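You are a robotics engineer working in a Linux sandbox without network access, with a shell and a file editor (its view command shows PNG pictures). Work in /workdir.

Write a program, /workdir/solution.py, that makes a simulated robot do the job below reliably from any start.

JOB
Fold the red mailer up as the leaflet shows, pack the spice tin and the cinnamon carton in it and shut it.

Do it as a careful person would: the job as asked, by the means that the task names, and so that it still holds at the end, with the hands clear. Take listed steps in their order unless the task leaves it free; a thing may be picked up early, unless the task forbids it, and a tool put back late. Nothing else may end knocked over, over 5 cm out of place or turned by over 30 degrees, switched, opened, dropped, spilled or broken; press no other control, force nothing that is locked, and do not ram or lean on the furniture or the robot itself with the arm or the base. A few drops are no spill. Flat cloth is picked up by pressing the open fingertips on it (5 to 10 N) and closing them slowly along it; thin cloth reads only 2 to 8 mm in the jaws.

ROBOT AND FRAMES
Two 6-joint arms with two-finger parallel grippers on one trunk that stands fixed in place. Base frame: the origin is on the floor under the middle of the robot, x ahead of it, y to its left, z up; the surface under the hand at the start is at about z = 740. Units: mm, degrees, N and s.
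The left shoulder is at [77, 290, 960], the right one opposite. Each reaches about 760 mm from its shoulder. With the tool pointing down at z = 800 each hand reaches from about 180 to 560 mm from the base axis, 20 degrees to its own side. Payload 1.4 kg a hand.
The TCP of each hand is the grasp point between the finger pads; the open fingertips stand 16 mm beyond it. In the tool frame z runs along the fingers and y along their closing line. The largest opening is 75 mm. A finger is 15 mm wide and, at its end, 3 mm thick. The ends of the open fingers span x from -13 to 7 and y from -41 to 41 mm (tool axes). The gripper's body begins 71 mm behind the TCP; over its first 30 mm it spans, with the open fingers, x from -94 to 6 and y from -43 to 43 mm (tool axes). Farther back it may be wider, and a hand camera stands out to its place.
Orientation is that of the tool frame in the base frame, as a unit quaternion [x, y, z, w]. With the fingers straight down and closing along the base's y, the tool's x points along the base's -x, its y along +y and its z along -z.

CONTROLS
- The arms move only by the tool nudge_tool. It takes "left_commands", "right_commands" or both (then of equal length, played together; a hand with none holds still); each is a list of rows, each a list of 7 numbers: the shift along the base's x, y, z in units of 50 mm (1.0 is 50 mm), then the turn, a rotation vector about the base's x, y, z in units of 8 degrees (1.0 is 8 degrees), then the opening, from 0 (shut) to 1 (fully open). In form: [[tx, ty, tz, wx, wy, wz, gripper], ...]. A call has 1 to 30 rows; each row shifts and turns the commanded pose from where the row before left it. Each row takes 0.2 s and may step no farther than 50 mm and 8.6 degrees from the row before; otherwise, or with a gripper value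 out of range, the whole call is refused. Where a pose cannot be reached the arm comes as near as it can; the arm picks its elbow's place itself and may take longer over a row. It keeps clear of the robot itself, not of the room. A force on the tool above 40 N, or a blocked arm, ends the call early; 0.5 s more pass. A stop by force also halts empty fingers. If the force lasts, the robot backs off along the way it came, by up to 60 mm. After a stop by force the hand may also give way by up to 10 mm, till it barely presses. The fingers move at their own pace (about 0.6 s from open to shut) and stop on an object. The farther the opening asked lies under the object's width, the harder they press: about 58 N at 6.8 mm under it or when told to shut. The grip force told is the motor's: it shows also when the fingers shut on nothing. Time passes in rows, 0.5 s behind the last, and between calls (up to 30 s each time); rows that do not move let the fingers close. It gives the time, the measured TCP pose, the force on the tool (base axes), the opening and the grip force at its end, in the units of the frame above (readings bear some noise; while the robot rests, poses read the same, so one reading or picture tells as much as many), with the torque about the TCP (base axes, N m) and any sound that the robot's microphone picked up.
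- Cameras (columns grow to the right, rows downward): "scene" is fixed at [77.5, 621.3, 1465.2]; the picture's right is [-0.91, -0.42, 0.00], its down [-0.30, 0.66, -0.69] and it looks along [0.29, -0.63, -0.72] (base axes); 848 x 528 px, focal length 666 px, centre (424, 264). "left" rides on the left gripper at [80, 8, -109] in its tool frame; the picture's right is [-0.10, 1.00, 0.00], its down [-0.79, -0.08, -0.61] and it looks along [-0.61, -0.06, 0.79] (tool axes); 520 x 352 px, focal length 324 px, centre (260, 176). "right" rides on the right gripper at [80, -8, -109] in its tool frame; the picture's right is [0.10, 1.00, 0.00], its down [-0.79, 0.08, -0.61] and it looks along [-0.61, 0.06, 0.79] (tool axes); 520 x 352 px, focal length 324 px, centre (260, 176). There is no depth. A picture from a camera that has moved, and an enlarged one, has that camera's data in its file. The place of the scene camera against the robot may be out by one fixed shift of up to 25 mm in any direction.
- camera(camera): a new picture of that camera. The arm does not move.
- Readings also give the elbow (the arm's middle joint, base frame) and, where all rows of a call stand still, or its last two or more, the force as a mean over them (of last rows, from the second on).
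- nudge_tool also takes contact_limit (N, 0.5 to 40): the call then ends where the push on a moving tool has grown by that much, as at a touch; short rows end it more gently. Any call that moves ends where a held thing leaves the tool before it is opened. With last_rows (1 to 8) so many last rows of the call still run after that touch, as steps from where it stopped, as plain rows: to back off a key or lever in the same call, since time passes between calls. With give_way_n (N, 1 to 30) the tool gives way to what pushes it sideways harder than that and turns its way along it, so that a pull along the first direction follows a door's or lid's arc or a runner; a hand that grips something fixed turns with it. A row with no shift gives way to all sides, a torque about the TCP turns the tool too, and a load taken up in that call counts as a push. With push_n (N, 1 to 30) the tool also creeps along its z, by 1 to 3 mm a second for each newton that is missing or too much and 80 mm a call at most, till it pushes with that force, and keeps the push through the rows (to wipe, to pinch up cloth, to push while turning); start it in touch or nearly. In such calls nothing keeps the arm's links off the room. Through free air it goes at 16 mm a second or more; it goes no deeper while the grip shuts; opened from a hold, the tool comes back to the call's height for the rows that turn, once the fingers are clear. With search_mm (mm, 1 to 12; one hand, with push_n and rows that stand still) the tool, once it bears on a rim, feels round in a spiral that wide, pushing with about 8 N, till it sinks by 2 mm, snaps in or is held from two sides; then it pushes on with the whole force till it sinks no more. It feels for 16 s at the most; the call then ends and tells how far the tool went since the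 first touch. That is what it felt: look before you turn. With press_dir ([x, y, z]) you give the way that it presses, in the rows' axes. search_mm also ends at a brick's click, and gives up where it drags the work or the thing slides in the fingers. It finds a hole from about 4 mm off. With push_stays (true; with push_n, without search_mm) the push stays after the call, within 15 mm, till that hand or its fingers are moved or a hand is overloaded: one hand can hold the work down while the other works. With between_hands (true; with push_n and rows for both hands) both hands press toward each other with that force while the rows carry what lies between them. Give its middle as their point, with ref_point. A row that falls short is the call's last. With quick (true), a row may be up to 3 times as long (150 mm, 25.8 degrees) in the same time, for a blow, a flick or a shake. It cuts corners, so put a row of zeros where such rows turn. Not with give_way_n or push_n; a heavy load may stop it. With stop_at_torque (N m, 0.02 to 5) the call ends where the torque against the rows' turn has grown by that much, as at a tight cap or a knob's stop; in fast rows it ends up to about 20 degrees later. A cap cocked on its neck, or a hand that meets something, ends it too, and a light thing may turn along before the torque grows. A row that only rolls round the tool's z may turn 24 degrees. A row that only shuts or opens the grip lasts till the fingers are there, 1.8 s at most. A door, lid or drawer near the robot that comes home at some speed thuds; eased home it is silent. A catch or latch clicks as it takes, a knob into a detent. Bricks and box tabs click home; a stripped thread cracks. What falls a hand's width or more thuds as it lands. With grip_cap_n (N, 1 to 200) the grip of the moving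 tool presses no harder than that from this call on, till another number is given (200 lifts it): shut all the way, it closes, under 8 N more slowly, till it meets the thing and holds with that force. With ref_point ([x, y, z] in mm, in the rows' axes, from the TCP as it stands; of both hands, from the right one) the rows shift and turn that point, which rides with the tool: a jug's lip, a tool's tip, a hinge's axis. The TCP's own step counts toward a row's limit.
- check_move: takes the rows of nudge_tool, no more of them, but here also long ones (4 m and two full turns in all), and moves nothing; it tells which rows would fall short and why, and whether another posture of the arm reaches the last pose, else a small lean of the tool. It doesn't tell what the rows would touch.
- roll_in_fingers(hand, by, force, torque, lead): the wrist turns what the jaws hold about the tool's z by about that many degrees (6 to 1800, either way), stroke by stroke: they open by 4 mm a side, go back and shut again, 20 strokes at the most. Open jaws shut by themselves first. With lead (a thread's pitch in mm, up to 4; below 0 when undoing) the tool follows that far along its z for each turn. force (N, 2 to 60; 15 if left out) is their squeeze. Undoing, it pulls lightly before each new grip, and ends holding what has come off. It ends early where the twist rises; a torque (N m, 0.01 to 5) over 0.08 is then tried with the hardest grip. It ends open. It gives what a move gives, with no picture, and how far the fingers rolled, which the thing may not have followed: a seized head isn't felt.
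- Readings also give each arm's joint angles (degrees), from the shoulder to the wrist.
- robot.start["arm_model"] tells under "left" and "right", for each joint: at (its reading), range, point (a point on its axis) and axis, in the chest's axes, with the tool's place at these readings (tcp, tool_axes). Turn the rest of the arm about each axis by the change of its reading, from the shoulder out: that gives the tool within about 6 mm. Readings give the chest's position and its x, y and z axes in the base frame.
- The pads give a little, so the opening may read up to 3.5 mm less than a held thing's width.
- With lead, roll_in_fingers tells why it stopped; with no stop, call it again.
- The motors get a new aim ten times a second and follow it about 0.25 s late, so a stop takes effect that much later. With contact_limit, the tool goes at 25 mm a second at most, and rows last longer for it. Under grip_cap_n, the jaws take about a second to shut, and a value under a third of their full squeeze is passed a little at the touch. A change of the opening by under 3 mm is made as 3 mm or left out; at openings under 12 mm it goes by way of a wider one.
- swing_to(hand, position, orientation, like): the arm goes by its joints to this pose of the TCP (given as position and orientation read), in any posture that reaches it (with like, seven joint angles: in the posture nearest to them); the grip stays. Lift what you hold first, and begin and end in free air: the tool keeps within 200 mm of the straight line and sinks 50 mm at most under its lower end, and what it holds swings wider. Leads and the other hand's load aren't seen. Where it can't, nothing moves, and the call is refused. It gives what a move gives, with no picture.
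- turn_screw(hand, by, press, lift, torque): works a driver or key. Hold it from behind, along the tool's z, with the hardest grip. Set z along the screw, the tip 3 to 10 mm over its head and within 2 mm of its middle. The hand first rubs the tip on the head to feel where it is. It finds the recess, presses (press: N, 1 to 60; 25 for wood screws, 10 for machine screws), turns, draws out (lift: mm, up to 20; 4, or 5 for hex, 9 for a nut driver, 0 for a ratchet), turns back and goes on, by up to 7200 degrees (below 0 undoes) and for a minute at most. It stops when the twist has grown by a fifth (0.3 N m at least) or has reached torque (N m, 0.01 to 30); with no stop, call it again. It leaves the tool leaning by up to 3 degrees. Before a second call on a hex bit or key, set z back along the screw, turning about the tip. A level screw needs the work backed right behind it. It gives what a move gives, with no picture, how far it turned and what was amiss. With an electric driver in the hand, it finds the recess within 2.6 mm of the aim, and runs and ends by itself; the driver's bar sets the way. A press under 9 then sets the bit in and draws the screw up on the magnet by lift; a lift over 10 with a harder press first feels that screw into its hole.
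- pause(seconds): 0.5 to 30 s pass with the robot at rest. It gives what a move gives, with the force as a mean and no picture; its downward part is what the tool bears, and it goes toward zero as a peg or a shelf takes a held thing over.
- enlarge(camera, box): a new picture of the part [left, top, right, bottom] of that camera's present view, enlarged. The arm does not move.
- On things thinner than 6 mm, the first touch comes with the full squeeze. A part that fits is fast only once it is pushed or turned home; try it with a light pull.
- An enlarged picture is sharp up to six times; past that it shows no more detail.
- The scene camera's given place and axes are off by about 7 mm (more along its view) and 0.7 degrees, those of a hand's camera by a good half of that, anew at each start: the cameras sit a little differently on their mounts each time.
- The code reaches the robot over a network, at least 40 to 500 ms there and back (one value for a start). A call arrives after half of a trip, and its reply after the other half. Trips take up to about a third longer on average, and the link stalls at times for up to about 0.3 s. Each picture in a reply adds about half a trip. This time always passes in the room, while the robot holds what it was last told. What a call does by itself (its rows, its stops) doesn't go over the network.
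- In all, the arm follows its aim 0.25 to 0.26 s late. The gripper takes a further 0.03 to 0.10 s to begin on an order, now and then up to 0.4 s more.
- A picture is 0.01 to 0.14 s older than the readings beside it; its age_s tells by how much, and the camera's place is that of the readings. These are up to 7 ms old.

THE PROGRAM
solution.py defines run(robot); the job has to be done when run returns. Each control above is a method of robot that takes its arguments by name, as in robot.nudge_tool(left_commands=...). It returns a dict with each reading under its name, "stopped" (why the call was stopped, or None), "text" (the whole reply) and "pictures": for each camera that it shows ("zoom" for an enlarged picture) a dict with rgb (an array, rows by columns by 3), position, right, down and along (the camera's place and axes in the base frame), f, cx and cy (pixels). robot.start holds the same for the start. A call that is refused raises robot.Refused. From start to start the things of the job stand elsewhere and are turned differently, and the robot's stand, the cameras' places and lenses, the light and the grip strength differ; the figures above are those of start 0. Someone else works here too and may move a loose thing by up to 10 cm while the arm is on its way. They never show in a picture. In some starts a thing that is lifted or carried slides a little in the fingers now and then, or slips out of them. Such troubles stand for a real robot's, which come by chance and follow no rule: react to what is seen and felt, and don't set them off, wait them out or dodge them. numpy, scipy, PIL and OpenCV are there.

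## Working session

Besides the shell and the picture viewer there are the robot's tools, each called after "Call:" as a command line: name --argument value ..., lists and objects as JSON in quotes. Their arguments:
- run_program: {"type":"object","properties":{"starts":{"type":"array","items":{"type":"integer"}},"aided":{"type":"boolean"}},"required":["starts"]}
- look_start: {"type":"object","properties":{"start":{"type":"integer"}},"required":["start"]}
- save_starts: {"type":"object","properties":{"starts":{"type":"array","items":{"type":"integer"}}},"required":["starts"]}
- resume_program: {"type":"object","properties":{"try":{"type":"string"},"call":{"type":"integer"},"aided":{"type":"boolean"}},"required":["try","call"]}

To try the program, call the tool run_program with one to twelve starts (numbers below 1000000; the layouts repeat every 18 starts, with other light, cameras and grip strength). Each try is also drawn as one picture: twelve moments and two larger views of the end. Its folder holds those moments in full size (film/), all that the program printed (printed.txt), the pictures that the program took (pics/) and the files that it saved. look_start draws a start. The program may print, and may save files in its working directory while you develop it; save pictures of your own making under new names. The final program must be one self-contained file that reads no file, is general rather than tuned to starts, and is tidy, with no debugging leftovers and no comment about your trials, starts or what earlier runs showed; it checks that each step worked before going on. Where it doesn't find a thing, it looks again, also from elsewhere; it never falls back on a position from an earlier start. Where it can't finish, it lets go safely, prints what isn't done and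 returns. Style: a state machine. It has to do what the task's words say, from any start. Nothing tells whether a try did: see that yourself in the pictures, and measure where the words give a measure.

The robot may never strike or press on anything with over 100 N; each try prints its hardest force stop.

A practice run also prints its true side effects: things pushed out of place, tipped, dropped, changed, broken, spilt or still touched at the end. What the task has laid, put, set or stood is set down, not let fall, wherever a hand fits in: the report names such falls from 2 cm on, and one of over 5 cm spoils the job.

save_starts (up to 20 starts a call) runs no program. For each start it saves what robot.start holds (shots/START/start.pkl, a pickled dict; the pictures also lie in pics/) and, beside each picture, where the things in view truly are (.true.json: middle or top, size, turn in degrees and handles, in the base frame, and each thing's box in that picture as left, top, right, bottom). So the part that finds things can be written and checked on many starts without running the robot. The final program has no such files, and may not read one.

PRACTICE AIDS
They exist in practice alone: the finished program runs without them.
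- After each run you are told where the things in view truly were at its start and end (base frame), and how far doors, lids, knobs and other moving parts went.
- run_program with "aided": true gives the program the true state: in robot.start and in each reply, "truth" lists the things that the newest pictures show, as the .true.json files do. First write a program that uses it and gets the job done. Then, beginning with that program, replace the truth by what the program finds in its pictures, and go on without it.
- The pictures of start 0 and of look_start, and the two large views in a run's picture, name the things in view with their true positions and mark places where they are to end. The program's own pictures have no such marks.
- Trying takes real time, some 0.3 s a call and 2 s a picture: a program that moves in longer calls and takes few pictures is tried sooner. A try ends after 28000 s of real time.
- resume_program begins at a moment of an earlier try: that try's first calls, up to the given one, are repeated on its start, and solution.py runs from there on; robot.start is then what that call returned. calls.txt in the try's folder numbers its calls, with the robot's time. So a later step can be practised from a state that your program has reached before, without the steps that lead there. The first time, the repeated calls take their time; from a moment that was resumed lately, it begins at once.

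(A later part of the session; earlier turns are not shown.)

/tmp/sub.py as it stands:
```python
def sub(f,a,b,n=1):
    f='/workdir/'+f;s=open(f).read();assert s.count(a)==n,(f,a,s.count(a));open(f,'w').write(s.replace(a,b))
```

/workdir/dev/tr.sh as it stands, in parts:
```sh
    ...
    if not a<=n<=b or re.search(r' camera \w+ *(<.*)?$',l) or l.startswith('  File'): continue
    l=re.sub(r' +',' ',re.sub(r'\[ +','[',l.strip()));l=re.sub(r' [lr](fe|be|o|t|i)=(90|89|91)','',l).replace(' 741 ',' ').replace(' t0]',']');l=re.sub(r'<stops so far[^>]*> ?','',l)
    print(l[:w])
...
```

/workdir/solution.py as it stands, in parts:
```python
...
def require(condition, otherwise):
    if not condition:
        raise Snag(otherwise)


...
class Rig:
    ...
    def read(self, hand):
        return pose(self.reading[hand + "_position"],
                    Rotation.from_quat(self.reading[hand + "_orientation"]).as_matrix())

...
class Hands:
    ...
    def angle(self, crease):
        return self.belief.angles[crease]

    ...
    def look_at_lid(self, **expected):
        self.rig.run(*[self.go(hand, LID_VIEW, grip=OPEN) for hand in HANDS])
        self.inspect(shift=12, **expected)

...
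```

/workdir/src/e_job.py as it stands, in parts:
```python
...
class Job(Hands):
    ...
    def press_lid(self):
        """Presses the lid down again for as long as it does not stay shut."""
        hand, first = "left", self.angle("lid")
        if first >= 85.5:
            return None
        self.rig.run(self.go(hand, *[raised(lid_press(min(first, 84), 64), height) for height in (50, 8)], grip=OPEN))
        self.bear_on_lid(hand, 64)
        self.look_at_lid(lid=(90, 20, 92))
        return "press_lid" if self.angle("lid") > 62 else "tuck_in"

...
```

```bash
cd /workdir && for r in 223 229 233 235; do echo == $r; grep -B4 -A2 "passed its limit" runs/100_start$r/trace.txt | sed 's/<stops so far[^>]*>//; s/<stopped in.*> //' | cut -c1-200 | grep -v "^!!!"; done; echo == 230;  awk '/--- tuck_in/,/--- None/' runs/100_start230/trace.txt | cut -c1-150 | head -64
```

```text
== 223
138 245.1 settle l:[-93  59   2] lag[ 1 -3  2] F[-3  3 15] w75 T[  2 -36  14] [412 -2 741 3 t0] 
139 252.7 prise l:[-91  60   1] lag[ 3 -4  2] F[-1  1 22] w64 [411 -1 741 4 t0] 
140 254.7 prise l:[-86  60  12] lag[ 1 -5  3] F[-4  1 18] w63 [411 -1 741 4 t0] FW=22
141 256.5 prise l:[-95  58  11] lag[ 4 -3 -1] F[ 3 -1  6] w75 [411 -1 741 4 t0] FW=4
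142 258.3 prise l:[-92  58   4] lag[0 0 0] F[-1  0  1] w66 <stopped:stopped in row 7 (left hand): the force on the tool passed its limit at 40 >  [411 -1 741 4 t0] 
143 259.3 prise r:[-16 -54   1] lag[4 2 5] F[-3 -1 20] w0  [411 -2 741 4 t0] 
144 261.9 prise l:[-84  61  17] lag[ 2 -5  2] F[-2  0 17] w66  [411 -2 741 4 t0] 
== 229
120 249.0 prise l:[-92  57  64] lag[-1 -1  0] F[ 4 -1  0] w75 [428 9 741 -6 t0] 
121   0.0 camera left 
    trued left [ 0.9  1.1 -0.4] [-1.7  1.   1.1]
    fit l74 [424.6  -6.4  -7.1] f=11 b=77 lbe=-7 lw=2 rbe=-11
122 252.3 scoop_front l:[-105   58   28] lag[0 0 0] F[ 0 -1  0] w75 r:[-13 -45   6] lag[0 0 0] F[ 0 -1  1] w0 <stopped:stopped in row 12 (left hand): the force on the tool passed its limit at 40>  [42
--- raise_front @122
123 254.0 let_go l:[-105   58   28] lag[0 0 0] F[0 0 0] w75  [429 9 741 -6 t0] 
== 233
188 463.8 roll_wall r:[-24 -75  41] lag[ 2 -3 -2] F[-2 -1  3] w46 [374 14 742 4 t0] RIW=33 ROW=87 RWT=88
189 465.8 roll_wall r:[-22 -80  32] lag[ 0 -6 -3] F[-4 -3  4] w30 [374 14 742 4 t0] RFE=90 RIW=53 ROW=89 RWT=98
190 468.5 roll_wall r:[-21 -88  32] lag[-1 -7 -8] F[1 4 3] w11 [374 14 742 4 t1] FW=87 RIW=107 RWT=70
191 470.4 roll_wall r:[-21 -89  30] lag[-1 -7 -4] F[-3 -2 15] w9 [374 14 741 4 t0] RIW=110
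192 471.6 roll_wall r:[-20 -87  32] lag[0 0 0] F[2 2 1] w9 <stopped:stopped in row 3 (left hand): the force on the tool passed its limit at 40 >  [376 15 742 4 t1] RWT=72
193 472.9 roll_wall l:[-53  63  26] lag[-6 -5  0] F[-1  7 21] w2  [376 14 742 4 t1] 
194 475.2 roll_wall r:[-21 -88  29] lag[ -1 -11  -1] F[-3 -7 14] w13 <heard:click, click>  [376 14 741 4 t0] RIW=94 ROW=90 RWT=86
== 235
122 232.2 prise l:[-90  58  12] lag[ 1 -2  4] F[-3  0 17] w61 [419 -1 741 4 t0] FW=21
123 234.4 prise l:[-99  57  19] lag[10 -1 -3] F[0 1 3] w75 <left hand out of reach:row 1 (row 1: the arm can't ta..short by 0.0 mm and 5.0 degrees)> [419 -1 741 4 t0] FW=4
124 235.8 prise l:[-103   57   11] lag[ 8 -2 -1] F[ 1 -1  5] w75 [419 -1 741 4 t0] 
125 241.2 prise l:[-100   59    1] lag[ 8 -3  2] F[-3  3 19] w49 [419 -1 741 4 t0] FW=0
126 242.8 prise l:[-96  56   8] lag[0 0 0] F[1 0 3] w47 <stopped:stopped in row 6 (left hand): the force on the tool passed its limit at 40 >  [421 -2 742 4 t0] FW=3
127 243.8 prise r:[-16 -53   4] lag[ 2 -2  2] F[-1 -2 24] w0  [421 -2 741 4 t0] 
128 245.4 prise l:[-105   57   14] lag[11 -1  0] F[-6  1 10] w75  [421 -2 741 4 t0] FW=1
== 230
--- tuck_in @323
324 752.2 tuck_in l:[ 13 149 231] lag[-3  1 -1] F[-4  1 -2] w75 r:[61 -2 40] lag[1 0 2] F[ 4  0 -2] w0 [427 -17 741 -2 t0] 
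325   0.0 camera left 
    fit l102 [418.  -19.4  -2. ] f=91 b=90 l=25 t=46 lfe=90 lbe=90 lw=97 lo=90 lt=90 li=90 rfe=90 rbe=90 rw=91 ro=90 rt=90 ri=90
326 755.2 tuck_in l:[ 11 -14 192] lag[-1  3  1] F[ 4 -2  1] w75 [427 -17 741 -2 t0] 
327 756.4 follow l:[  9 -15 186] lag[1 3 0] F[ 5 -3  4] w75 r:[59 -3 39] lag[1 0 3] F[ 4 -1 -3] w0 [427 -17 741 -2 t0] TF=54
328 757.4 follow l:[  9 -13 185] lag[1 2 0] F[ 4 -2  1] w75 r:[59 -3 39] lag[1 0 3] F[ 4  0 -2] w0 [427 -17 741 -3 t0] 
329 759.6 follow l:[ -8 -12 157] lag[1 1 2] F[ 2 -1  2] w69 r:[57 -3 39] lag[3 0 2] F[ 1  1 -2] w0 [426 -17 741 -3 t0] lid=32 TF=67
330 761.2 follow l:[-15 -13 142] lag[-4  1 -3] F[-2  0  2] w65 r:[57 -3 40] lag[3 0 2] F[ 0 -1 -1] w0 [426 -17 741 -3 t0] carton[457 -25 753  86   0]i
331 762.3 follow l:[-16 -12 140] lag[-3  0 -1] F[-4  1  3] w65 r:[57 -3 39] lag[3 0 2] F[-4 -1  0] w0 [426 -17 741 -3 t0] 
332 763.5 follow l:[-17 -10 131] lag[-3 -1 -2] F[1 0 4] w60 r:[57 -3 40] lag[3 0 2] F[ 2 -2 -2] w0 [426 -17 741 -3 t0] lid=40 TF=85
333 764.7 follow l:[-21  -9 123] lag[ 2 -2  4] F[ 2 -2  4] w52 r:[56 -2 40] lag[ 4 -1  2] F[ 4 -1 -1] w0 [425 -17 741 -3 t0] lid=46 TF=94
334 765.8 follow l:[-21  -9 123] lag[ 2 -2  3] F[ 3 -2  4] w52 r:[56 -1 40] lag[ 4 -2  2] F[ 1 -2  0] w0 [425 -17 741 -3 t0] 
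335 766.7 follow l:[-21  -9 123] lag[ 1 -2  3] F[-4  2  2] w52 r:[56 -1 40] lag[ 4 -2  2] F[ 6 -2 -1] w0 [425 -16 741 -3 t0] 
336 767.7 follow l:[-20  -9 125] lag[ 1 -2  1] F[-2  0  2] w52 r:[56 -1 40] lag[ 5 -2  2] F[-1 -3  0] w0 [425 -16 741 -3 t0] tin[409  -4 753 -94   0]i
337 768.9 follow l:[-19  -9 125] lag[ 1 -2  0] F[ 1 -2  4] w44 r:[56 -1 40] lag[ 4 -2  2] F[ 2 -2  0] w0 [425 -17 741 -3 t0] TF=106
338 770.1 follow l:[-22  -8 120] lag[ 5 -3  3] F[-1 -2  6] w37 r:[56 -1 40] lag[ 4 -2  2] F[ 2 -2 -1] w0 [425 -17 741 -3 t0] lid=49 TF=115
339 771.2 follow l:[-21  -8 120] lag[ 3 -3  3] F[-4  1  2] w37 r:[56  0 40] lag[ 5 -3  2] F[ 1 -2  2] w0 [425 -17 741 -3 t0] 
340 772.1 follow l:[-20  -8 122] lag[ 2 -3  1] F[-3  0  3] w37 r:[55  0 40] lag[ 5 -3  2] F[ 4 -3 -1] w0 [425 -17 741 -3 t0] TF=118
341 773.2 follow l:[-17  -9 122] lag[-1 -3  0] F[-6  1  1] w37 r:[55  1 40] lag[ 5 -4  2] F[ 5 -3  1] w0 [425 -17 741 -3 t0] TF=122
342 774.6 follow l:[ -7 -11 121] lag[-18   0  -9] F[ 1 -1  2] w37 r:[49  6 41] lag[11 -9  1] F[ 5 -1 -1] w0 [418 -14 741 -1 t0] carton[450 -20 753  88
343 775.8 follow l:[-11 -10 113] lag[-20  -1  -1] F[-3  1  3] w37 r:[47  6 41] lag[ 13 -10   1] F[ 1 -1  1] w0 [416 -13 741 -1 t0] carton[448 -20 753 
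344 777.0 follow l:[-15  -9 107] lag[-18  -3   5] F[ 0 -1  4] w37 r:[45  8 41] lag[ 15 -11   1] F[4 0 0] w0 [415 -11 741 -1 t0] carton[446 -18 753  88
345 778.0 follow l:[-16  -8 106] lag[-19  -3   6] F[ 0 -2  6] w37 r:[45  8 41] lag[ 15 -11   1] F[ 4 -1 -1] w0 [415 -11 741 -1 t0] 
346 779.0 follow l:[-16  -8 106] lag[-19  -3   6] F[ 1 -1  4] w37 r:[45  8 41] lag[ 15 -11   1] F[4 0 0] w0 [414 -11 741 -1 t0] 
347 780.4 follow l:[-22  -8  95] lag[-19  -4   6] F[ 2 -3  4] w37 r:[44  8 42] lag[ 17 -11   0] F[ 3 -1  0] w0 [413 -11 741 -1 t0] lid=52 TF=143
348 781.4 follow l:[-22  -8  94] lag[-20  -4   6] F[ 1 -3  4] w37 r:[43  8 42] lag[ 17 -11   0] F[ 3  0 -1] w0 [413 -11 741 -1 t0] 
349 782.4 follow l:[-22  -8  94] lag[-20  -4   6] F[ 1 -2  4] w37 r:[43  8 42] lag[ 17 -11   0] F[2 0 0] w0 [413 -11 741 -1 t0] 
350 783.4 follow l:[-22  -8  94] lag[-20  -4   6] F[ 1 -2  3] w37 r:[43  8 42] lag[ 17 -11   0] F[ 3 -1  0] w0 [413 -11 741 -1 t0] 
351 784.3 follow l:[-22  -8  94] lag[-20  -4   6] F[ 1 -3  3] w37 r:[43  8 42] lag[ 17 -11   0] F[ 1 -2 -1] w0 [413 -11 741 -1 t0] 
352 785.8 follow l:[-29  -6  85] lag[-17  -6   2] F[-1  0  5] w37 r:[41  9 42] lag[ 19 -12   0] F[5 0 0] w0 [410 -9 741 -1 t0] carton[443 -16 753  88 
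353 786.8 follow l:[-30  -6  85] lag[-18  -6   3] F[ 0 -2  3] w37 r:[40 10 42] lag[ 20 -13   0] F[ 5 -2  0] w0 [410 -8 741 -1 t0] 
354 787.8 follow l:[-30  -6  85] lag[-19  -6   3] F[ 0 -1  3] w37 r:[40 10 43] lag[ 20 -13  -1] F[5 0 1] w0 [410 -8 741 -1 t0] 
355 788.7 follow l:[-30  -6  85] lag[-19  -6   3] F[ 0 -2  3] w37 r:[40 10 43] lag[ 20 -13  -1] F[4 0 0] w0 [410 -8 741 -1 t0] 
356 789.8 follow l:[-31  -6  85] lag[-19  -6   3] F[ 0 -1  3] w37 r:[40 10 43] lag[ 20 -13  -1] F[4 0 0] w0 [410 -8 741 -1 t0] 
357 792.5 tuck_in l:[-42 -10  91] lag[-16   1  -3] F[-2  4  5] w75 r:[73  0 41] lag[ 5 -2  1] F[2 0 0] w0 [396 -9 741 -2 t0] carton[429 -17 753  87   
358 795.6 bear_on_lid l:[-45 -11  75] lag[-15   2   1] F[-1  1 13] w74 [396 -9 741 -2 t0] FW=91 lid=85 TF=65
359 800.4 pause [396 -9 741 -2 t0] 
360 802.9 bear_on_lid l:[-51  -9 160] lag[-4  1  3] F[ 0  1 -2] w75 [392 -9 741 -3 t0] carton[425 -17 753  86   0]in[33 -6 13] lid=52 tin[378   3 753 
361 805.4 tuck_in r:[  61 -200  100] lag[-1 -5  2] F[ 5 -2 -2] w0 [392 -9 741 -3 t0] 
362 809.1 look_at_lid l:[ 12 147 232] lag[-2  3 -2] F[-2  0 -2] w75 r:[   8 -149  230] lag[ 2 -1  0] F[6 1 3] w75 [392 -9 741 -3 t0] 
363   0.0 camera left 
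364   0.0 camera right 
    fit r137 [380.7  -7.7  -2.6] f=91 b=90 l=53 t=70 lfe=90 lbe=90 lw=97 lo=90 lt=90 li=90 rfe=90 rbe=90 rw=91 ro=90 rt=90 ri=90
    fit l138 [381.9  -8.8  -2.9] f=91 b=90 l=53 t=71 lfe=90 lbe=90 lw=97 lo=90 lt=90 li=90 rfe=90 rbe=90 rw=91 ro=90 rt=90 ri=90
--- tuck_in @364
365 816.9 tuck_in l:[ 10 147 229] lag[0 3 1] F[ 3 -2  0] w75 r:[60 -2 40] lag[2 0 2] F[ 3  0 -3] w0 [392 -9 741 -3 t0] 
366   0.0 camera left 
    fit l98 [382.6  -9.8  -2.9] f=91 b=90 l=54 t=70 lfe=90 lbe=90 lw=97 lo=90 lt=90 li=90 rfe=90 rbe=90 rw=91 ro=90 rt=90 ri=90
367 820.1 tuck_in l:[-31 -10 119] lag[-2 -1  2] F[1 0 2] w75 [392 -9 741 -3 t0] 
368 821.4 follow l:[-32 -11 113] lag[-2  0 -1] F[0 0 2] w66 r:[59  0 40] lag[3 0 2] F[ 3  0 -3] w0 [392 -9 741 -3 t0] lid=54 TF=76
369 822.4 follow l:[-32 -11 113] lag[-2  0 -1] F[-1  1  2] w66 r:[59  0 40] lag[3 0 2] F[ 3  0 -2] w0 [392 -9 741 -3 t0] 
370 823.4 follow l:[-32 -12 109] lag[-2  0  3] F[2 0 0] w66 r:[59 -1 40] lag[3 0 2] F[ 3  0 -3] w0 [392 -9 741 -3 t0] lid=58
371 824.4 follow l:[-32 -12 108] lag[-2  0  3] F[ 0  0 -1] w66 r:[59 -1 40] lag[2 0 2] F[ 0  0 -2] w0 [391 -9 741 -3 t0] 
372 825.4 follow l:[-32 -12 109] lag[-1  1  3] F[ 2 -1  0] w66 r:[59 -1 39] lag[2 0 3] F[-1  0  0] w0 [391 -9 741 -3 t0] 
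373 826.7 follow l:[-30 -11 108] lag[ 0 -1  1] F[ 2 -1  1] w60 r:[58 -1 39] lag[3 0 3] F[ 3  0 -3] w0 [391 -9 741 -3 t0] TF=87
374 828.0 follow l:[-29  -9 106] lag[ 0 -2  3] F[ 2 -2  0] w52 r:[58  0 39] lag[ 3 -1  3] F[ 4 -1 -3] w0 [391 -9 741 -3 t0] lid=60 TF=99
375 829.2 follow l:[-28  -8 106] lag[ 2 -3  3] F[-3  0  1] w44 r:[58  0 39] lag[ 3 -1  3] F[ 5 -1 -2] w0 [392 -9 741 -3 t0] TF=109
376 830.2 follow l:[-27  -8 106] lag[ 1 -3  2] F[ 1 -4 -1] w44 r:[58  1 39] lag[ 4 -2  3] F[ 4  0 -4] w0 [391 -9 741 -3 t0] TF=111
377 831.2 follow l:[-27  -9 107] lag[ 0 -2  2] F[ 0 -1  0] w44 r:[58  1 39] lag[ 4 -2  3] F[ 4 -1 -2] w0 [391 -9 741 -3 t0] 
378 832.4 follow l:[-26  -9 105] lag[ 2 -3  4] F[-1 -3  1] w38 r:[57  1 39] lag[ 4 -2  3] F[ 4  0 -2] w0 [391 -9 741 -3 t0] TF=123
379 833.5 follow l:[-25  -9 106] lag[ 0 -3  3] F[-3  0  0] w38 r:[57  1 39] lag[ 4 -2  3] F[ 7  0 -2] w0 [391 -9 741 -3 t0] TF=125
380 834.5 follow l:[-24  -9 108] lag[ 0 -2  1] F[-2  1 -1] w38 r:[57  1 39] lag[ 4 -2  3] F[ 4 -3 -3] w0 [391 -9 741 -2 t0] 
381 835.4 follow l:[-24  -9 108] lag[-1 -3  2] F[ 0 -1  1] w38 r:[57  1 39] lag[ 4 -2  3] F[ 4 -2 -2] w0 [390 -9 741 -2 t0] 
```

```bash
cd /workdir && python3 - <<'E'
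exec(open('/tmp/sub.py').read())
sub('src/e_job.py','''        if first >= 85.5:
            return None
''','''        if first >= 85.5:
            require(self.angle("tuck") > 76, "the tuck flap hangs outside the front wall")
            return None
''')
sub('src/e_job.py','''        self.look_at_lid(lid=(90, 20, 92))
''','''        self.look_at_lid(lid=(90, 20, 92), tuck=(90, 48, 120))
''')
E
python3 dev/build.py --final && cp solution.py /tmp/final_101.py && rm -rf /tmp/src_101 && cp -r src /tmp/src_101 && python3 -m pyflakes solution.py; awk 'length>120' solution.py | wc -l; grep -n "truth\|open(\|imwrite\|pickle\|print(" solution.py
```

```text
0
1991:                print("Could not let go as planned:", snag)
2025:            print(f"Could not {STEPS[self.state]}: {snag}")
2035:            print("The mailer is folded, packed and shut.")
2037:            print(f"Stopped: {reason}. Not done:", ", ".join(list(STEPS.values())[list(STEPS).index(self.state):]))
python3.13: No module named pyflakes
```

Call:
run_program --starts '[236,237,238,239,240,241,242,243,244,245,246,247]'

```text
start 236: the program ran to its end; ended at 830 s after 367 calls; force stops 0; side effects: none; picture: runs/101_start236/film.png
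truly, at the start (base frame, mm): red mailer middle [276.0, 40.0, 741.0], turned -69.0 degrees; spice tin middle [394.0, 360.0, 750.0], turned -165.0 degrees; red mailer inside top [280.0, 42.0, 743.0], turned -69.0 degrees; cinnamon carton middle [405.0, -292.0, 750.0], turned 107.0 degrees; red mailer left lid wing middle [406.0, 209.0, 741.0], turned to 0.0 degrees (shut 90.0, open 0.0); red mailer left back ear middle [317.0, 186.0, 741.0], turned to 0.0 degrees (shut 90.0, open 0.0); red mailer lid middle [446.0, 105.0, 741.0], turned to -0.0 degrees (shut 90.0, open 0.0); red mailer right wall top middle [336.0, -116.0, 741.0], turned to 0.0 degrees (shut 90.0, open 0.0); red mailer right outer wall middle [323.0, -82.0, 741.0], turned to -0.0 degrees (shut 90.0, open 0.0); red mailer back wall middle [362.0, 73.0, 741.0], turned to -0.0 degrees (shut 90.0, open 0.0); red mailer right inner wall middle [349.0, -148.0, 741.0], turned to 0.0 degrees (shut 90.0, open 0.0); red mailer left outer wall middle [229.0, 162.0, 741.0], turned to -0.0 degrees (shut 90.0, open 0.0); red mailer left wall top middle [216.0, 196.0, 741.0], turned to 0.0 degrees (shut 90.0, open 0.0); red mailer right front ear middle [235.0, -105.0, 741.0], turned to -0.0 degrees (shut 90.0, open 0.0); red mailer left inner wall middle [204.0, 229.0, 741.0], turned to 0.0 degrees (shut 90.0, open 0.0); red mailer right back ear middle [404.0, -41.0, 741.0], turned to 0.0 degrees (shut 90.0, open 0.0)
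truly, at the end (base frame, mm): red mailer left wall top middle [391.0, 91.0, 807.0], turned to 88.9 degrees (shut 90.0, open 0.0); red mailer right wall top middle [387.0, -100.0, 806.0], turned to 91.6 degrees (shut 90.0, open 0.0); red mailer left lid wing middle [391.0, 80.0, 780.0], turned to 95.2 degrees (shut 90.0, open 0.0); red mailer left outer wall middle [391.0, 94.0, 774.0], turned to 89.6 degrees (shut 90.0, open 0.0); red mailer left inner wall middle [391.0, 87.0, 775.0], turned to 90.4 degrees (shut 90.0, open 0.0); red mailer right lid wing middle [388.0, -89.0, 780.0], turned to 94.6 degrees (shut 90.0, open 0.0); red mailer right outer wall middle [387.0, -103.0, 774.0], turned to 89.6 degrees (shut 90.0, open 0.0); red mailer right inner wall middle [388.0, -96.0, 774.0], turned to 87.8 degrees (shut 90.0, open 0.0); red mailer lid middle [389.0, -4.0, 804.0], turned to 91.1 degrees (shut 90.0, open 0.0); red mailer back wall middle [447.0, -5.0, 774.0], turned to 91.2 degrees (shut 90.0, open 0.0); red mailer tuck flap middle [333.0, -4.0, 773.0], turned to 88.5 degrees (shut 90.0, open 0.0); red mailer front wall middle [330.0, -3.0, 774.0], turned to 89.2 degrees (shut 90.0, open 0.0); leaflet middle [731.0, 50.0, 873.0], turned -90.0 degrees
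truly, parts that move: red mailer left lid wing turns from 90 (shut) to 0 (open) degrees: 0 at the start, 0 to 165.1 on the way, 95.2 at the end; red mailer left back ear turns from 90 (shut) to 0 (open) degrees: 0 at the start, -32 to 152.8 on the way, 89.5 at the end; red mailer lid turns from 90 (shut) to 0 (open) degrees: -0 at the start, -4.3 to 91.2 on the way, 91.1 at the end; red mailer right wall top turns from 90 (shut) to 0 (open) degrees: 0 at the start, -0.6 to 99.4 on the way, 91.6 at the end; red mailer right outer wall turns from 90 (shut) to 0 (open) degrees: -0 at the start, -0.1 to 90.4 on the way, 89.6 at the end; red mailer back wall turns from 90 (shut) to 0 (open) degrees: -0 at the start, -0.1 to 149.7 on the way, 91.2 at the end; red mailer right inner wall turns from 90 (shut) to 0 (open) degrees: 0 at the start, 0 to 106 on the way, 87.8 at the end; red mailer left outer wall turns from 90 (shut) to 0 (open) degrees: -0 at the start, -0 to 90.4 on the way, 89.6 at the end
The mailer is folded, packed and shut.

start 237: the program ran to its end; ended at 824 s after 389 calls; force stops 0; side effects: none; picture: runs/101_start237/film.png
truly, at the start (base frame, mm): red mailer middle [373.0, 64.0, 741.0], turned -92.0 degrees; spice tin middle [556.0, 281.0, 750.0], turned -125.0 degrees; red mailer inside top [377.0, 64.0, 743.0], turned -92.0 degrees; cinnamon carton middle [507.0, -249.0, 750.0], turned 164.0 degrees; red mailer left inner wall middle [382.0, 266.0, 741.0], turned to 0.0 degrees (shut 90.0, open 0.0); red mailer left wall top middle [381.0, 231.0, 741.0], turned to 0.0 degrees (shut 90.0, open 0.0); red mailer right inner wall middle [365.0, -138.0, 741.0], turned to 0.0 degrees (shut 90.0, open 0.0);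 red mailer left front ear middle [289.0, 189.0, 741.0], turned to -0.0 degrees (shut 90.0, open 0.0); red mailer right wall top middle [366.0, -103.0, 741.0], turned to 0.0 degrees (shut 90.0, open 0.0); red mailer left outer wall middle [379.0, 195.0, 741.0], turned to -0.0 degrees (shut 90.0, open 0.0)
truly, at the end (base frame, mm): red mailer left wall top middle [407.0, 86.0, 807.0], turned to 89.0 degrees (shut 90.0, open 0.0); red mailer right wall top middle [405.0, -104.0, 806.0], turned to 91.4 degrees (shut 90.0, open 0.0); red mailer left lid wing middle [407.0, 75.0, 780.0], turned to 95.4 degrees (shut 90.0, open 0.0); red mailer left outer wall middle [407.0, 89.0, 774.0], turned to 89.6 degrees (shut 90.0, open 0.0); red mailer left inner wall middle [407.0, 82.0, 775.0], turned to 90.4 degrees (shut 90.0, open 0.0); red mailer right lid wing middle [406.0, -94.0, 780.0], turned to 95.5 degrees (shut 90.0, open 0.0); red mailer right outer wall middle [405.0, -108.0, 774.0], turned to 89.6 degrees (shut 90.0, open 0.0); red mailer right inner wall middle [405.0, -101.0, 774.0], turned to 88.0 degrees (shut 90.0, open 0.0); red mailer lid middle [406.0, -9.0, 804.0], turned to 91.2 degrees (shut 90.0, open 0.0); red mailer back wall middle [464.0, -10.0, 774.0], turned to 91.0 degrees (shut 90.0, open 0.0); red mailer tuck flap middle [349.0, -9.0, 773.0], turned to 88.4 degrees (shut 90.0, open 0.0); red mailer front wall middle [346.0, -9.0, 774.0], turned to 89.3 degrees (shut 90.0, open 0.0); leaflet middle [778.0, 52.0, 873.0], turned -90.0 degrees
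truly, parts that move: red mailer left inner wall turns from 90 (shut) to 0 (open) degrees: 0 at the start, 0 to 109.8 on the way, 90.4 at the end; red mailer left wall top turns from 90 (shut) to 0 (open) degrees: 0 at the start, 0 to 97.6 on the way, 89 at the end; red mailer right inner wall turns from 90 (shut) to 0 (open) degrees: 0 at the start, 0 to 105.4 on the way, 88 at the end; red mailer left front ear turns from 90 (shut) to 0 (open) degrees: -0 at the start, -0 to 164.9 on the way, 89.5 at the end; red mailer right wall top turns from 90 (shut) to 0 (open) degrees: 0 at the start, -0.6 to 99.8 on the way, 91.4 at the end; red mailer left outer wall turns from 90 (shut) to 0 (open) degrees: -0 at the start, -0 to 90.4 on the way, 89.6 at the end; red mailer right outer wall turns from 90 (shut) to 0 (open) degrees: -0 at the start, -0.9 to 90.4 on the way, 89.6 at the end; red mailer front wall turns from 90 (shut) to 0 (open) degrees: 0 at the start, 0 to 103.1 on the way, 89.3 at the end
Could not clear the way to the bench: a finger came down on the spice tin
The mailer is folded, packed and shut.

start 238: the program ran to its end; ended at 700 s after 353 calls; force stops 0; side effects: none; picture: runs/101_start238/film.png
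truly, at the start (base frame, mm): red mailer middle [432.0, 31.0, 741.0], turned -79.0 degrees; spice tin middle [591.0, 270.0, 750.0], turned 146.0 degrees; red mailer inside top [436.0, 32.0, 743.0], turned -79.0 degrees; cinnamon carton middle [561.0, -371.0, 750.0], turned 145.0 degrees; red mailer right front ear middle [367.0, -105.0, 741.0], turned to -0.0 degrees (shut 90.0, open 0.0); red mailer right wall top middle [464.0, -133.0, 741.0], turned to 0.0 degrees (shut 90.0, open 0.0); red mailer right inner wall middle [471.0, -168.0, 741.0], turned to 0.0 degrees (shut 90.0, open 0.0); red mailer right outer wall middle [457.0, -98.0, 741.0], turned to -0.0 degrees (shut 90.0, open 0.0); red mailer front wall middle [343.0, 14.0, 741.0], turned to 0.0 degrees (shut 90.0, open 0.0); red mailer right back ear middle [544.0, -71.0, 741.0], turned to 0.0 degrees (shut 90.0, open 0.0); red mailer back wall middle [522.0, 48.0, 741.0], turned to -0.0 degrees (shut 90.0, open 0.0); red mailer left inner wall middle [394.0, 229.0, 741.0], turned to 0.0 degrees (shut 90.0, open 0.0); red mailer left front ear middle [321.0, 133.0, 741.0], turned to -0.0 degrees (shut 90.0, open 0.0); red mailer right lid wing middle [632.0, -44.0, 741.0], turned to 0.0 degrees (shut 90.0, open 0.0); red mailer left wall top middle [401.0, 195.0, 741.0], turned to 0.0 degrees (shut 90.0, open 0.0); red mailer left outer wall middle [407.0, 159.0, 741.0], turned to -0.0 degrees (shut 90.0, open 0.0)
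truly, at the end (base frame, mm): red mailer left wall top middle [373.0, 92.0, 807.0], turned to 89.4 degrees (shut 90.0, open 0.0); red mailer right wall top middle [382.0, -98.0, 806.0], turned to 91.2 degrees (shut 90.0, open 0.0); red mailer left lid wing middle [375.0, 82.0, 780.0], turned to 94.7 degrees (shut 90.0, open 0.0); red mailer left outer wall middle [373.0, 96.0, 774.0], turned to 89.6 degrees (shut 90.0, open 0.0); red mailer left inner wall middle [374.0, 89.0, 775.0], turned to 90.0 degrees (shut 90.0, open 0.0); red mailer right lid wing middle [382.0, -87.0, 780.0], turned to 95.2 degrees (shut 90.0, open 0.0); red mailer right outer wall middle [382.0, -101.0, 774.0], turned to 89.6 degrees (shut 90.0, open 0.0); red mailer right inner wall middle [382.0, -94.0, 774.0], turned to 88.1 degrees (shut 90.0, open 0.0); red mailer lid middle [378.0, -3.0, 804.0], turned to 91.4 degrees (shut 90.0, open 0.0); red mailer back wall middle [436.0, 0.0, 774.0], turned to 90.9 degrees (shut 90.0, open 0.0); red mailer tuck flap middle [321.0, -5.0, 773.0], turned to 88.2 degrees (shut 90.0, open 0.0); red mailer front wall middle [318.0, -5.0, 774.0], turned to 89.3 degrees (shut 90.0, open 0.0)
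truly, parts that move: red mailer right front ear turns from 90 (shut) to 0 (open) degrees: -0 at the start, -1.4 to 158.9 on the way, 89.5 at the end; red mailer right wall top turns from 90 (shut) to 0 (open) degrees: 0 at the start, -0.7 to 99.6 on the way, 91.2 at the end; red mailer right inner wall turns from 90 (shut) to 0 (open) degrees: 0 at the start, 0 to 106 on the way, 88.1 at the end; red mailer right outer wall turns from 90 (shut) to 0 (open) degrees: -0 at the start, -0.6 to 90.4 on the way, 89.6 at the end; red mailer front wall turns from 90 (shut) to 0 (open) degrees: 0 at the start, 0 to 103.1 on the way, 89.3 at the end; red mailer right back ear turns from 90 (shut) to 0 (open) degrees: 0 at the start, -34.5 to 146.7 on the way, 89.5 at the end; red mailer back wall turns from 90 (shut) to 0 (open) degrees: -0 at the start, -0.1 to 149.6 on the way, 90.9 at the end; red mailer left inner wall turns from 90 (shut) to 0 (open) degrees: 0 at the start, 0 to 108.8 on the way, 90 at the end
The mailer is folded, packed and shut.

start 239: the program ran to its end; ended at 789 s after 357 calls; force stops 0; side effects: none; picture: runs/101_start239/film.png
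truly, at the start (base frame, mm): red mailer middle [308.0, 68.0, 741.0], turned -106.0 degrees; spice tin middle [349.0, 380.0, 750.0], turned -50.0 degrees; red mailer inside top [312.0, 67.0, 743.0], turned -106.0 degrees; cinnamon carton middle [338.0, -305.0, 750.0], turned -141.0 degrees; red mailer left outer wall middle [344.0, 194.0, 741.0], turned to -0.0 degrees (shut 90.0, open 0.0); red mailer left wall top middle [353.0, 229.0, 741.0], turned to 0.0 degrees (shut 90.0, open 0.0); red mailer left inner wall middle [363.0, 263.0, 741.0], turned to 0.0 degrees (shut 90.0, open 0.0); red mailer left front ear middle [254.0, 210.0, 741.0], turned to -0.0 degrees (shut 90.0, open 0.0); red mailer right outer wall middle [272.0, -58.0, 741.0], turned to -0.0 degrees (shut 90.0, open 0.0); red mailer right wall top middle [262.0, -92.0, 741.0], turned to 0.0 degrees (shut 90.0, open 0.0); red mailer left back ear middle [428.0, 161.0, 741.0], turned to 0.0 degrees (shut 90.0, open 0.0); red mailer right inner wall middle [253.0, -126.0, 741.0], turned to 0.0 degrees (shut 90.0, open 0.0); red mailer right back ear middle [362.0, -73.0, 741.0], turned to 0.0 degrees (shut 90.0, open 0.0); red mailer front wall middle [220.0, 93.0, 741.0], turned to 0.0 degrees (shut 90.0, open 0.0); red mailer back wall middle [396.0, 43.0, 741.0], turned to -0.0 degrees (shut 90.0, open 0.0); red mailer left lid wing middle [513.0, 126.0, 741.0], turned to 0.0 degrees (shut 90.0, open 0.0)
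truly, at the end (base frame, mm): red mailer right wall top middle [401.0, -112.0, 807.0], turned to 89.8 degrees (shut 90.0, open 0.0); red mailer left wall top middle [396.0, 78.0, 806.0], turned to 90.6 degrees (shut 90.0, open 0.0); red mailer right lid wing middle [402.0, -102.0, 780.0], turned to 94.9 degrees (shut 90.0, open 0.0); red mailer left lid wing middle [397.0, 67.0, 780.0], turned to 96.5 degrees (shut 90.0, open 0.0); red mailer right outer wall middle [401.0, -115.0, 774.0], turned to 89.6 degrees (shut 90.0, open 0.0); red mailer left outer wall middle [396.0, 82.0, 774.0], turned to 89.6 degrees (shut 90.0, open 0.0); red mailer right inner wall middle [401.0, -108.0, 775.0], turned to 89.5 degrees (shut 90.0, open 0.0); red mailer left inner wall middle [396.0, 75.0, 774.0], turned to 88.8 degrees (shut 90.0, open 0.0); red mailer lid middle [399.0, -17.0, 804.0], turned to 91.2 degrees (shut 90.0, open 0.0); red mailer back wall middle [457.0, -15.0, 774.0], turned to 91.1 degrees (shut 90.0, open 0.0); red mailer tuck flap middle [342.0, -18.0, 773.0], turned to 88.4 degrees (shut 90.0, open 0.0); red mailer front wall middle [339.0, -19.0, 774.0], turned to 89.3 degrees (shut 90.0, open 0.0); leaflet middle [731.0, 50.0, 873.0], turned -90.0 degrees
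truly, parts that move: red mailer left outer wall turns from 90 (shut) to 0 (open) degrees: -0 at the start, -0 to 90.5 on the way, 89.6 at the end; red mailer left wall top turns from 90 (shut) to 0 (open) degrees: 0 at the start, -0.7 to 98 on the way, 90.6 at the end; red mailer left inner wall turns from 90 (shut) to 0 (open) degrees: 0 at the start, 0 to 109.1 on the way, 88.8 at the end; red mailer left front ear turns from 90 (shut) to 0 (open) degrees: -0 at the start, -0 to 161.1 on the way, 89.5 at the end; red mailer right outer wall turns from 90 (shut) to 0 (open) degrees: -0 at the start, -0 to 90.4 on the way, 89.6 at the end; red mailer right wall top turns from 90 (shut) to 0 (open) degrees: 0 at the start, 0 to 99.7 on the way, 89.8 at the end; red mailer left back ear turns from 90 (shut) to 0 (open) degrees: 0 at the start, -22.6 to 150.3 on the way, 89.5 at the end; red mailer right inner wall turns from 90 (shut) to 0 (open) degrees: 0 at the start, 0 to 108.9 on the way, 89.5 at the end
The mailer is folded, packed and shut.

start 240: the program ran to its end; ended at 797 s after 384 calls; force stops 0; side effects: none; picture: runs/101_start240/film.png
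truly, at the start (base frame, mm): red mailer middle [307.0, 46.0, 741.0], turned -106.0 degrees; spice tin middle [516.0, 295.0, 750.0], turned 108.0 degrees; red mailer inside top [311.0, 45.0, 743.0], turned -106.0 degrees; cinnamon carton middle [410.0, -252.0, 750.0], turned -167.0 degrees; red mailer right back ear middle [360.0, -96.0, 741.0], turned to 0.0 degrees (shut 90.0, open 0.0); red mailer right outer wall middle [271.0, -80.0, 741.0], turned to -0.0 degrees (shut 90.0, open 0.0); red mailer right wall top middle [261.0, -114.0, 741.0], turned to 0.0 degrees (shut 90.0, open 0.0); red mailer right inner wall middle [251.0, -148.0, 741.0], turned to 0.0 degrees (shut 90.0, open 0.0); red mailer right lid wing middle [451.0, -111.0, 741.0], turned to 0.0 degrees (shut 90.0, open 0.0); red mailer right front ear middle [187.0, -46.0, 741.0], turned to -0.0 degrees (shut 90.0, open 0.0); red mailer back wall middle [395.0, 21.0, 741.0], turned to -0.0 degrees (shut 90.0, open 0.0); red mailer lid middle [481.0, -4.0, 741.0], turned to -0.0 degrees (shut 90.0, open 0.0); red mailer front wall middle [219.0, 71.0, 741.0], turned to 0.0 degrees (shut 90.0, open 0.0); red mailer tuck flap middle [564.0, -28.0, 741.0], turned to -0.0 degrees (shut 90.0, open 0.0); red mailer left back ear middle [427.0, 137.0, 741.0], turned to 0.0 degrees (shut 90.0, open 0.0); red mailer left outer wall middle [343.0, 172.0, 741.0], turned to -0.0 degrees (shut 90.0, open 0.0)
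truly, at the end (base frame, mm): red mailer left wall top middle [406.0, 81.0, 806.0], turned to 90.8 degrees (shut 90.0, open 0.0); red mailer right wall top middle [397.0, -109.0, 806.0], turned to 90.8 degrees (shut 90.0, open 0.0); red mailer left lid wing middle [406.0, 71.0, 780.0], turned to 94.9 degrees (shut 90.0, open 0.0); red mailer right lid wing middle [398.0, -99.0, 780.0], turned to 95.0 degrees (shut 90.0, open 0.0); red mailer right outer wall middle [397.0, -112.0, 774.0], turned to 89.6 degrees (shut 90.0, open 0.0); red mailer left outer wall middle [406.0, 85.0, 774.0], turned to 89.6 degrees (shut 90.0, open 0.0); red mailer left inner wall middle [406.0, 78.0, 774.0], turned to 88.5 degrees (shut 90.0, open 0.0); red mailer right inner wall middle [397.0, -105.0, 774.0], turned to 88.6 degrees (shut 90.0, open 0.0); red mailer lid middle [402.0, -14.0, 804.0], turned to 91.2 degrees (shut 90.0, open 0.0); red mailer back wall middle [460.0, -17.0, 774.0], turned to 91.1 degrees (shut 90.0, open 0.0); red mailer tuck flap middle [345.0, -11.0, 773.0], turned to 88.4 degrees (shut 90.0, open 0.0); red mailer front wall middle [342.0, -11.0, 774.0], turned to 89.2 degrees (shut 90.0, open 0.0); leaflet middle [731.0, 0.0, 873.0], turned -90.0 degrees
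truly, parts that move: red mailer right back ear turns from 90 (shut) to 0 (open) degrees: 0 at the start, -31.2 to 153.4 on the way, 89.5 at the end; red mailer right outer wall turns from 90 (shut) to 0 (open) degrees: -0 at the start, -0 to 90.4 on the way, 89.6 at the end; red mailer right wall top turns from 90 (shut) to 0 (open) degrees: 0 at the start, 0 to 99.8 on the way, 90.8 at the end; red mailer right inner wall turns from 90 (shut) to 0 (open) degrees: 0 at the start, -0.1 to 105.1 on the way, 88.6 at the end; red mailer right lid wing turns from 90 (shut) to 0 (open) degrees: 0 at the start, 0 to 164.2 on the way, 95 at the end; red mailer right front ear turns from 90 (shut) to 0 (open) degrees: -0 at the start, -0 to 152.3 on the way, 89.5 at the end; red mailer back wall turns from 90 (shut) to 0 (open) degrees: -0 at the start, -0.1 to 149.4 on the way, 91.1 at the end; red mailer lid turns from 90 (shut) to 0 (open) degrees: -0 at the start, -3.5 to 91.2 on the way, 91.2 at the end
Could not pack the cinnamon carton: a finger came down on the cinnamon carton
The mailer is folded, packed and shut.

start 241: the program ran to its end; ended at 780 s after 357 calls; force stops 0; side effects: none; picture: runs/101_start241/film.png
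truly, at the start (base frame, mm): red mailer middle [309.0, 7.0, 741.0], turned -110.0 degrees; spice tin middle [447.0, 278.0, 750.0], turned 23.0 degrees; red mailer inside top [313.0, 6.0, 743.0], turned -110.0 degrees; cinnamon carton middle [341.0, -311.0, 750.0], turned 76.0 degrees; red mailer right outer wall middle [264.0, -116.0, 741.0], turned to -0.0 degrees (shut 90.0, open 0.0); red mailer right back ear middle [352.0, -138.0, 741.0], turned to 0.0 degrees (shut 90.0, open 0.0); red mailer right wall top middle [252.0, -149.0, 741.0], turned to 0.0 degrees (shut 90.0, open 0.0); red mailer right inner wall middle [240.0, -182.0, 741.0], turned to 0.0 degrees (shut 90.0, open 0.0); red mailer right front ear middle [183.0, -75.0, 741.0], turned to -0.0 degrees (shut 90.0, open 0.0); red mailer right lid wing middle [442.0, -160.0, 741.0], turned to 0.0 degrees (shut 90.0, open 0.0); red mailer back wall middle [396.0, -24.0, 741.0], turned to -0.0 degrees (shut 90.0, open 0.0); red mailer left front ear middle [267.0, 152.0, 741.0], turned to -0.0 degrees (shut 90.0, open 0.0); red mailer front wall middle [224.0, 39.0, 741.0], turned to 0.0 degrees (shut 90.0, open 0.0); red mailer left outer wall middle [355.0, 130.0, 741.0], turned to -0.0 degrees (shut 90.0, open 0.0); red mailer left wall top middle [367.0, 164.0, 741.0], turned to 0.0 degrees (shut 90.0, open 0.0); red mailer lid middle [480.0, -55.0, 741.0], turned to -0.0 degrees (shut 90.0, open 0.0)
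truly, at the end (base frame, mm): red mailer right wall top middle [392.0, -119.0, 807.0], turned to 89.9 degrees (shut 90.0, open 0.0); red mailer left wall top middle [394.0, 71.0, 807.0], turned to 89.3 degrees (shut 90.0, open 0.0); red mailer right lid wing middle [393.0, -110.0, 780.0], turned to 94.1 degrees (shut 90.0, open 0.0); red mailer left lid wing middle [395.0, 61.0, 780.0], turned to 93.9 degrees (shut 90.0, open 0.0); red mailer right outer wall middle [392.0, -123.0, 774.0], turned to 89.6 degrees (shut 90.0, open 0.0); red mailer left outer wall middle [394.0, 74.0, 774.0], turned to 89.6 degrees (shut 90.0, open 0.0); red mailer right inner wall middle [392.0, -116.0, 775.0], turned to 89.4 degrees (shut 90.0, open 0.0); red mailer left inner wall middle [394.0, 67.0, 775.0], turned to 90.1 degrees (shut 90.0, open 0.0); red mailer lid middle [393.0, -24.0, 804.0], turned to 91.2 degrees (shut 90.0, open 0.0); red mailer back wall middle [451.0, -25.0, 774.0], turned to 91.1 degrees (shut 90.0, open 0.0); red mailer front wall middle [334.0, -24.0, 774.0], turned to 89.3 degrees (shut 90.0, open 0.0); red mailer tuck flap middle [337.0, -24.0, 773.0], turned to 88.4 degrees (shut 90.0, open 0.0); leaflet middle [731.0, -17.0, 873.0], turned -90.0 degrees
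truly, parts that move: red mailer right outer wall turns from 90 (shut) to 0 (open) degrees: -0 at the start, -0 to 90.4 on the way, 89.6 at the end; red mailer right back ear turns from 90 (shut) to 0 (open) degrees: 0 at the start, -31 to 154.2 on the way, 89.5 at the end; red mailer right wall top turns from 90 (shut) to 0 (open) degrees: 0 at the start, 0 to 98.4 on the way, 89.9 at the end; red mailer right inner wall turns from 90 (shut) to 0 (open) degrees: 0 at the start, 0 to 106.3 on the way, 89.4 at the end; red mailer right front ear turns from 90 (shut) to 0 (open) degrees: -0 at the start, -0 to 154.6 on the way, 89.5 at the end; red mailer right lid wing turns from 90 (shut) to 0 (open) degrees: 0 at the start, 0 to 164.9 on the way, 94.1 at the end; red mailer back wall turns from 90 (shut) to 0 (open) degrees: -0 at the start, -0.1 to 149.5 on the way, 91.1 at the end; red mailer left front ear turns from 90 (shut) to 0 (open) degrees: -0 at the start, -0 to 157.2 on the way, 89.5 at the end
The mailer is folded, packed and shut.

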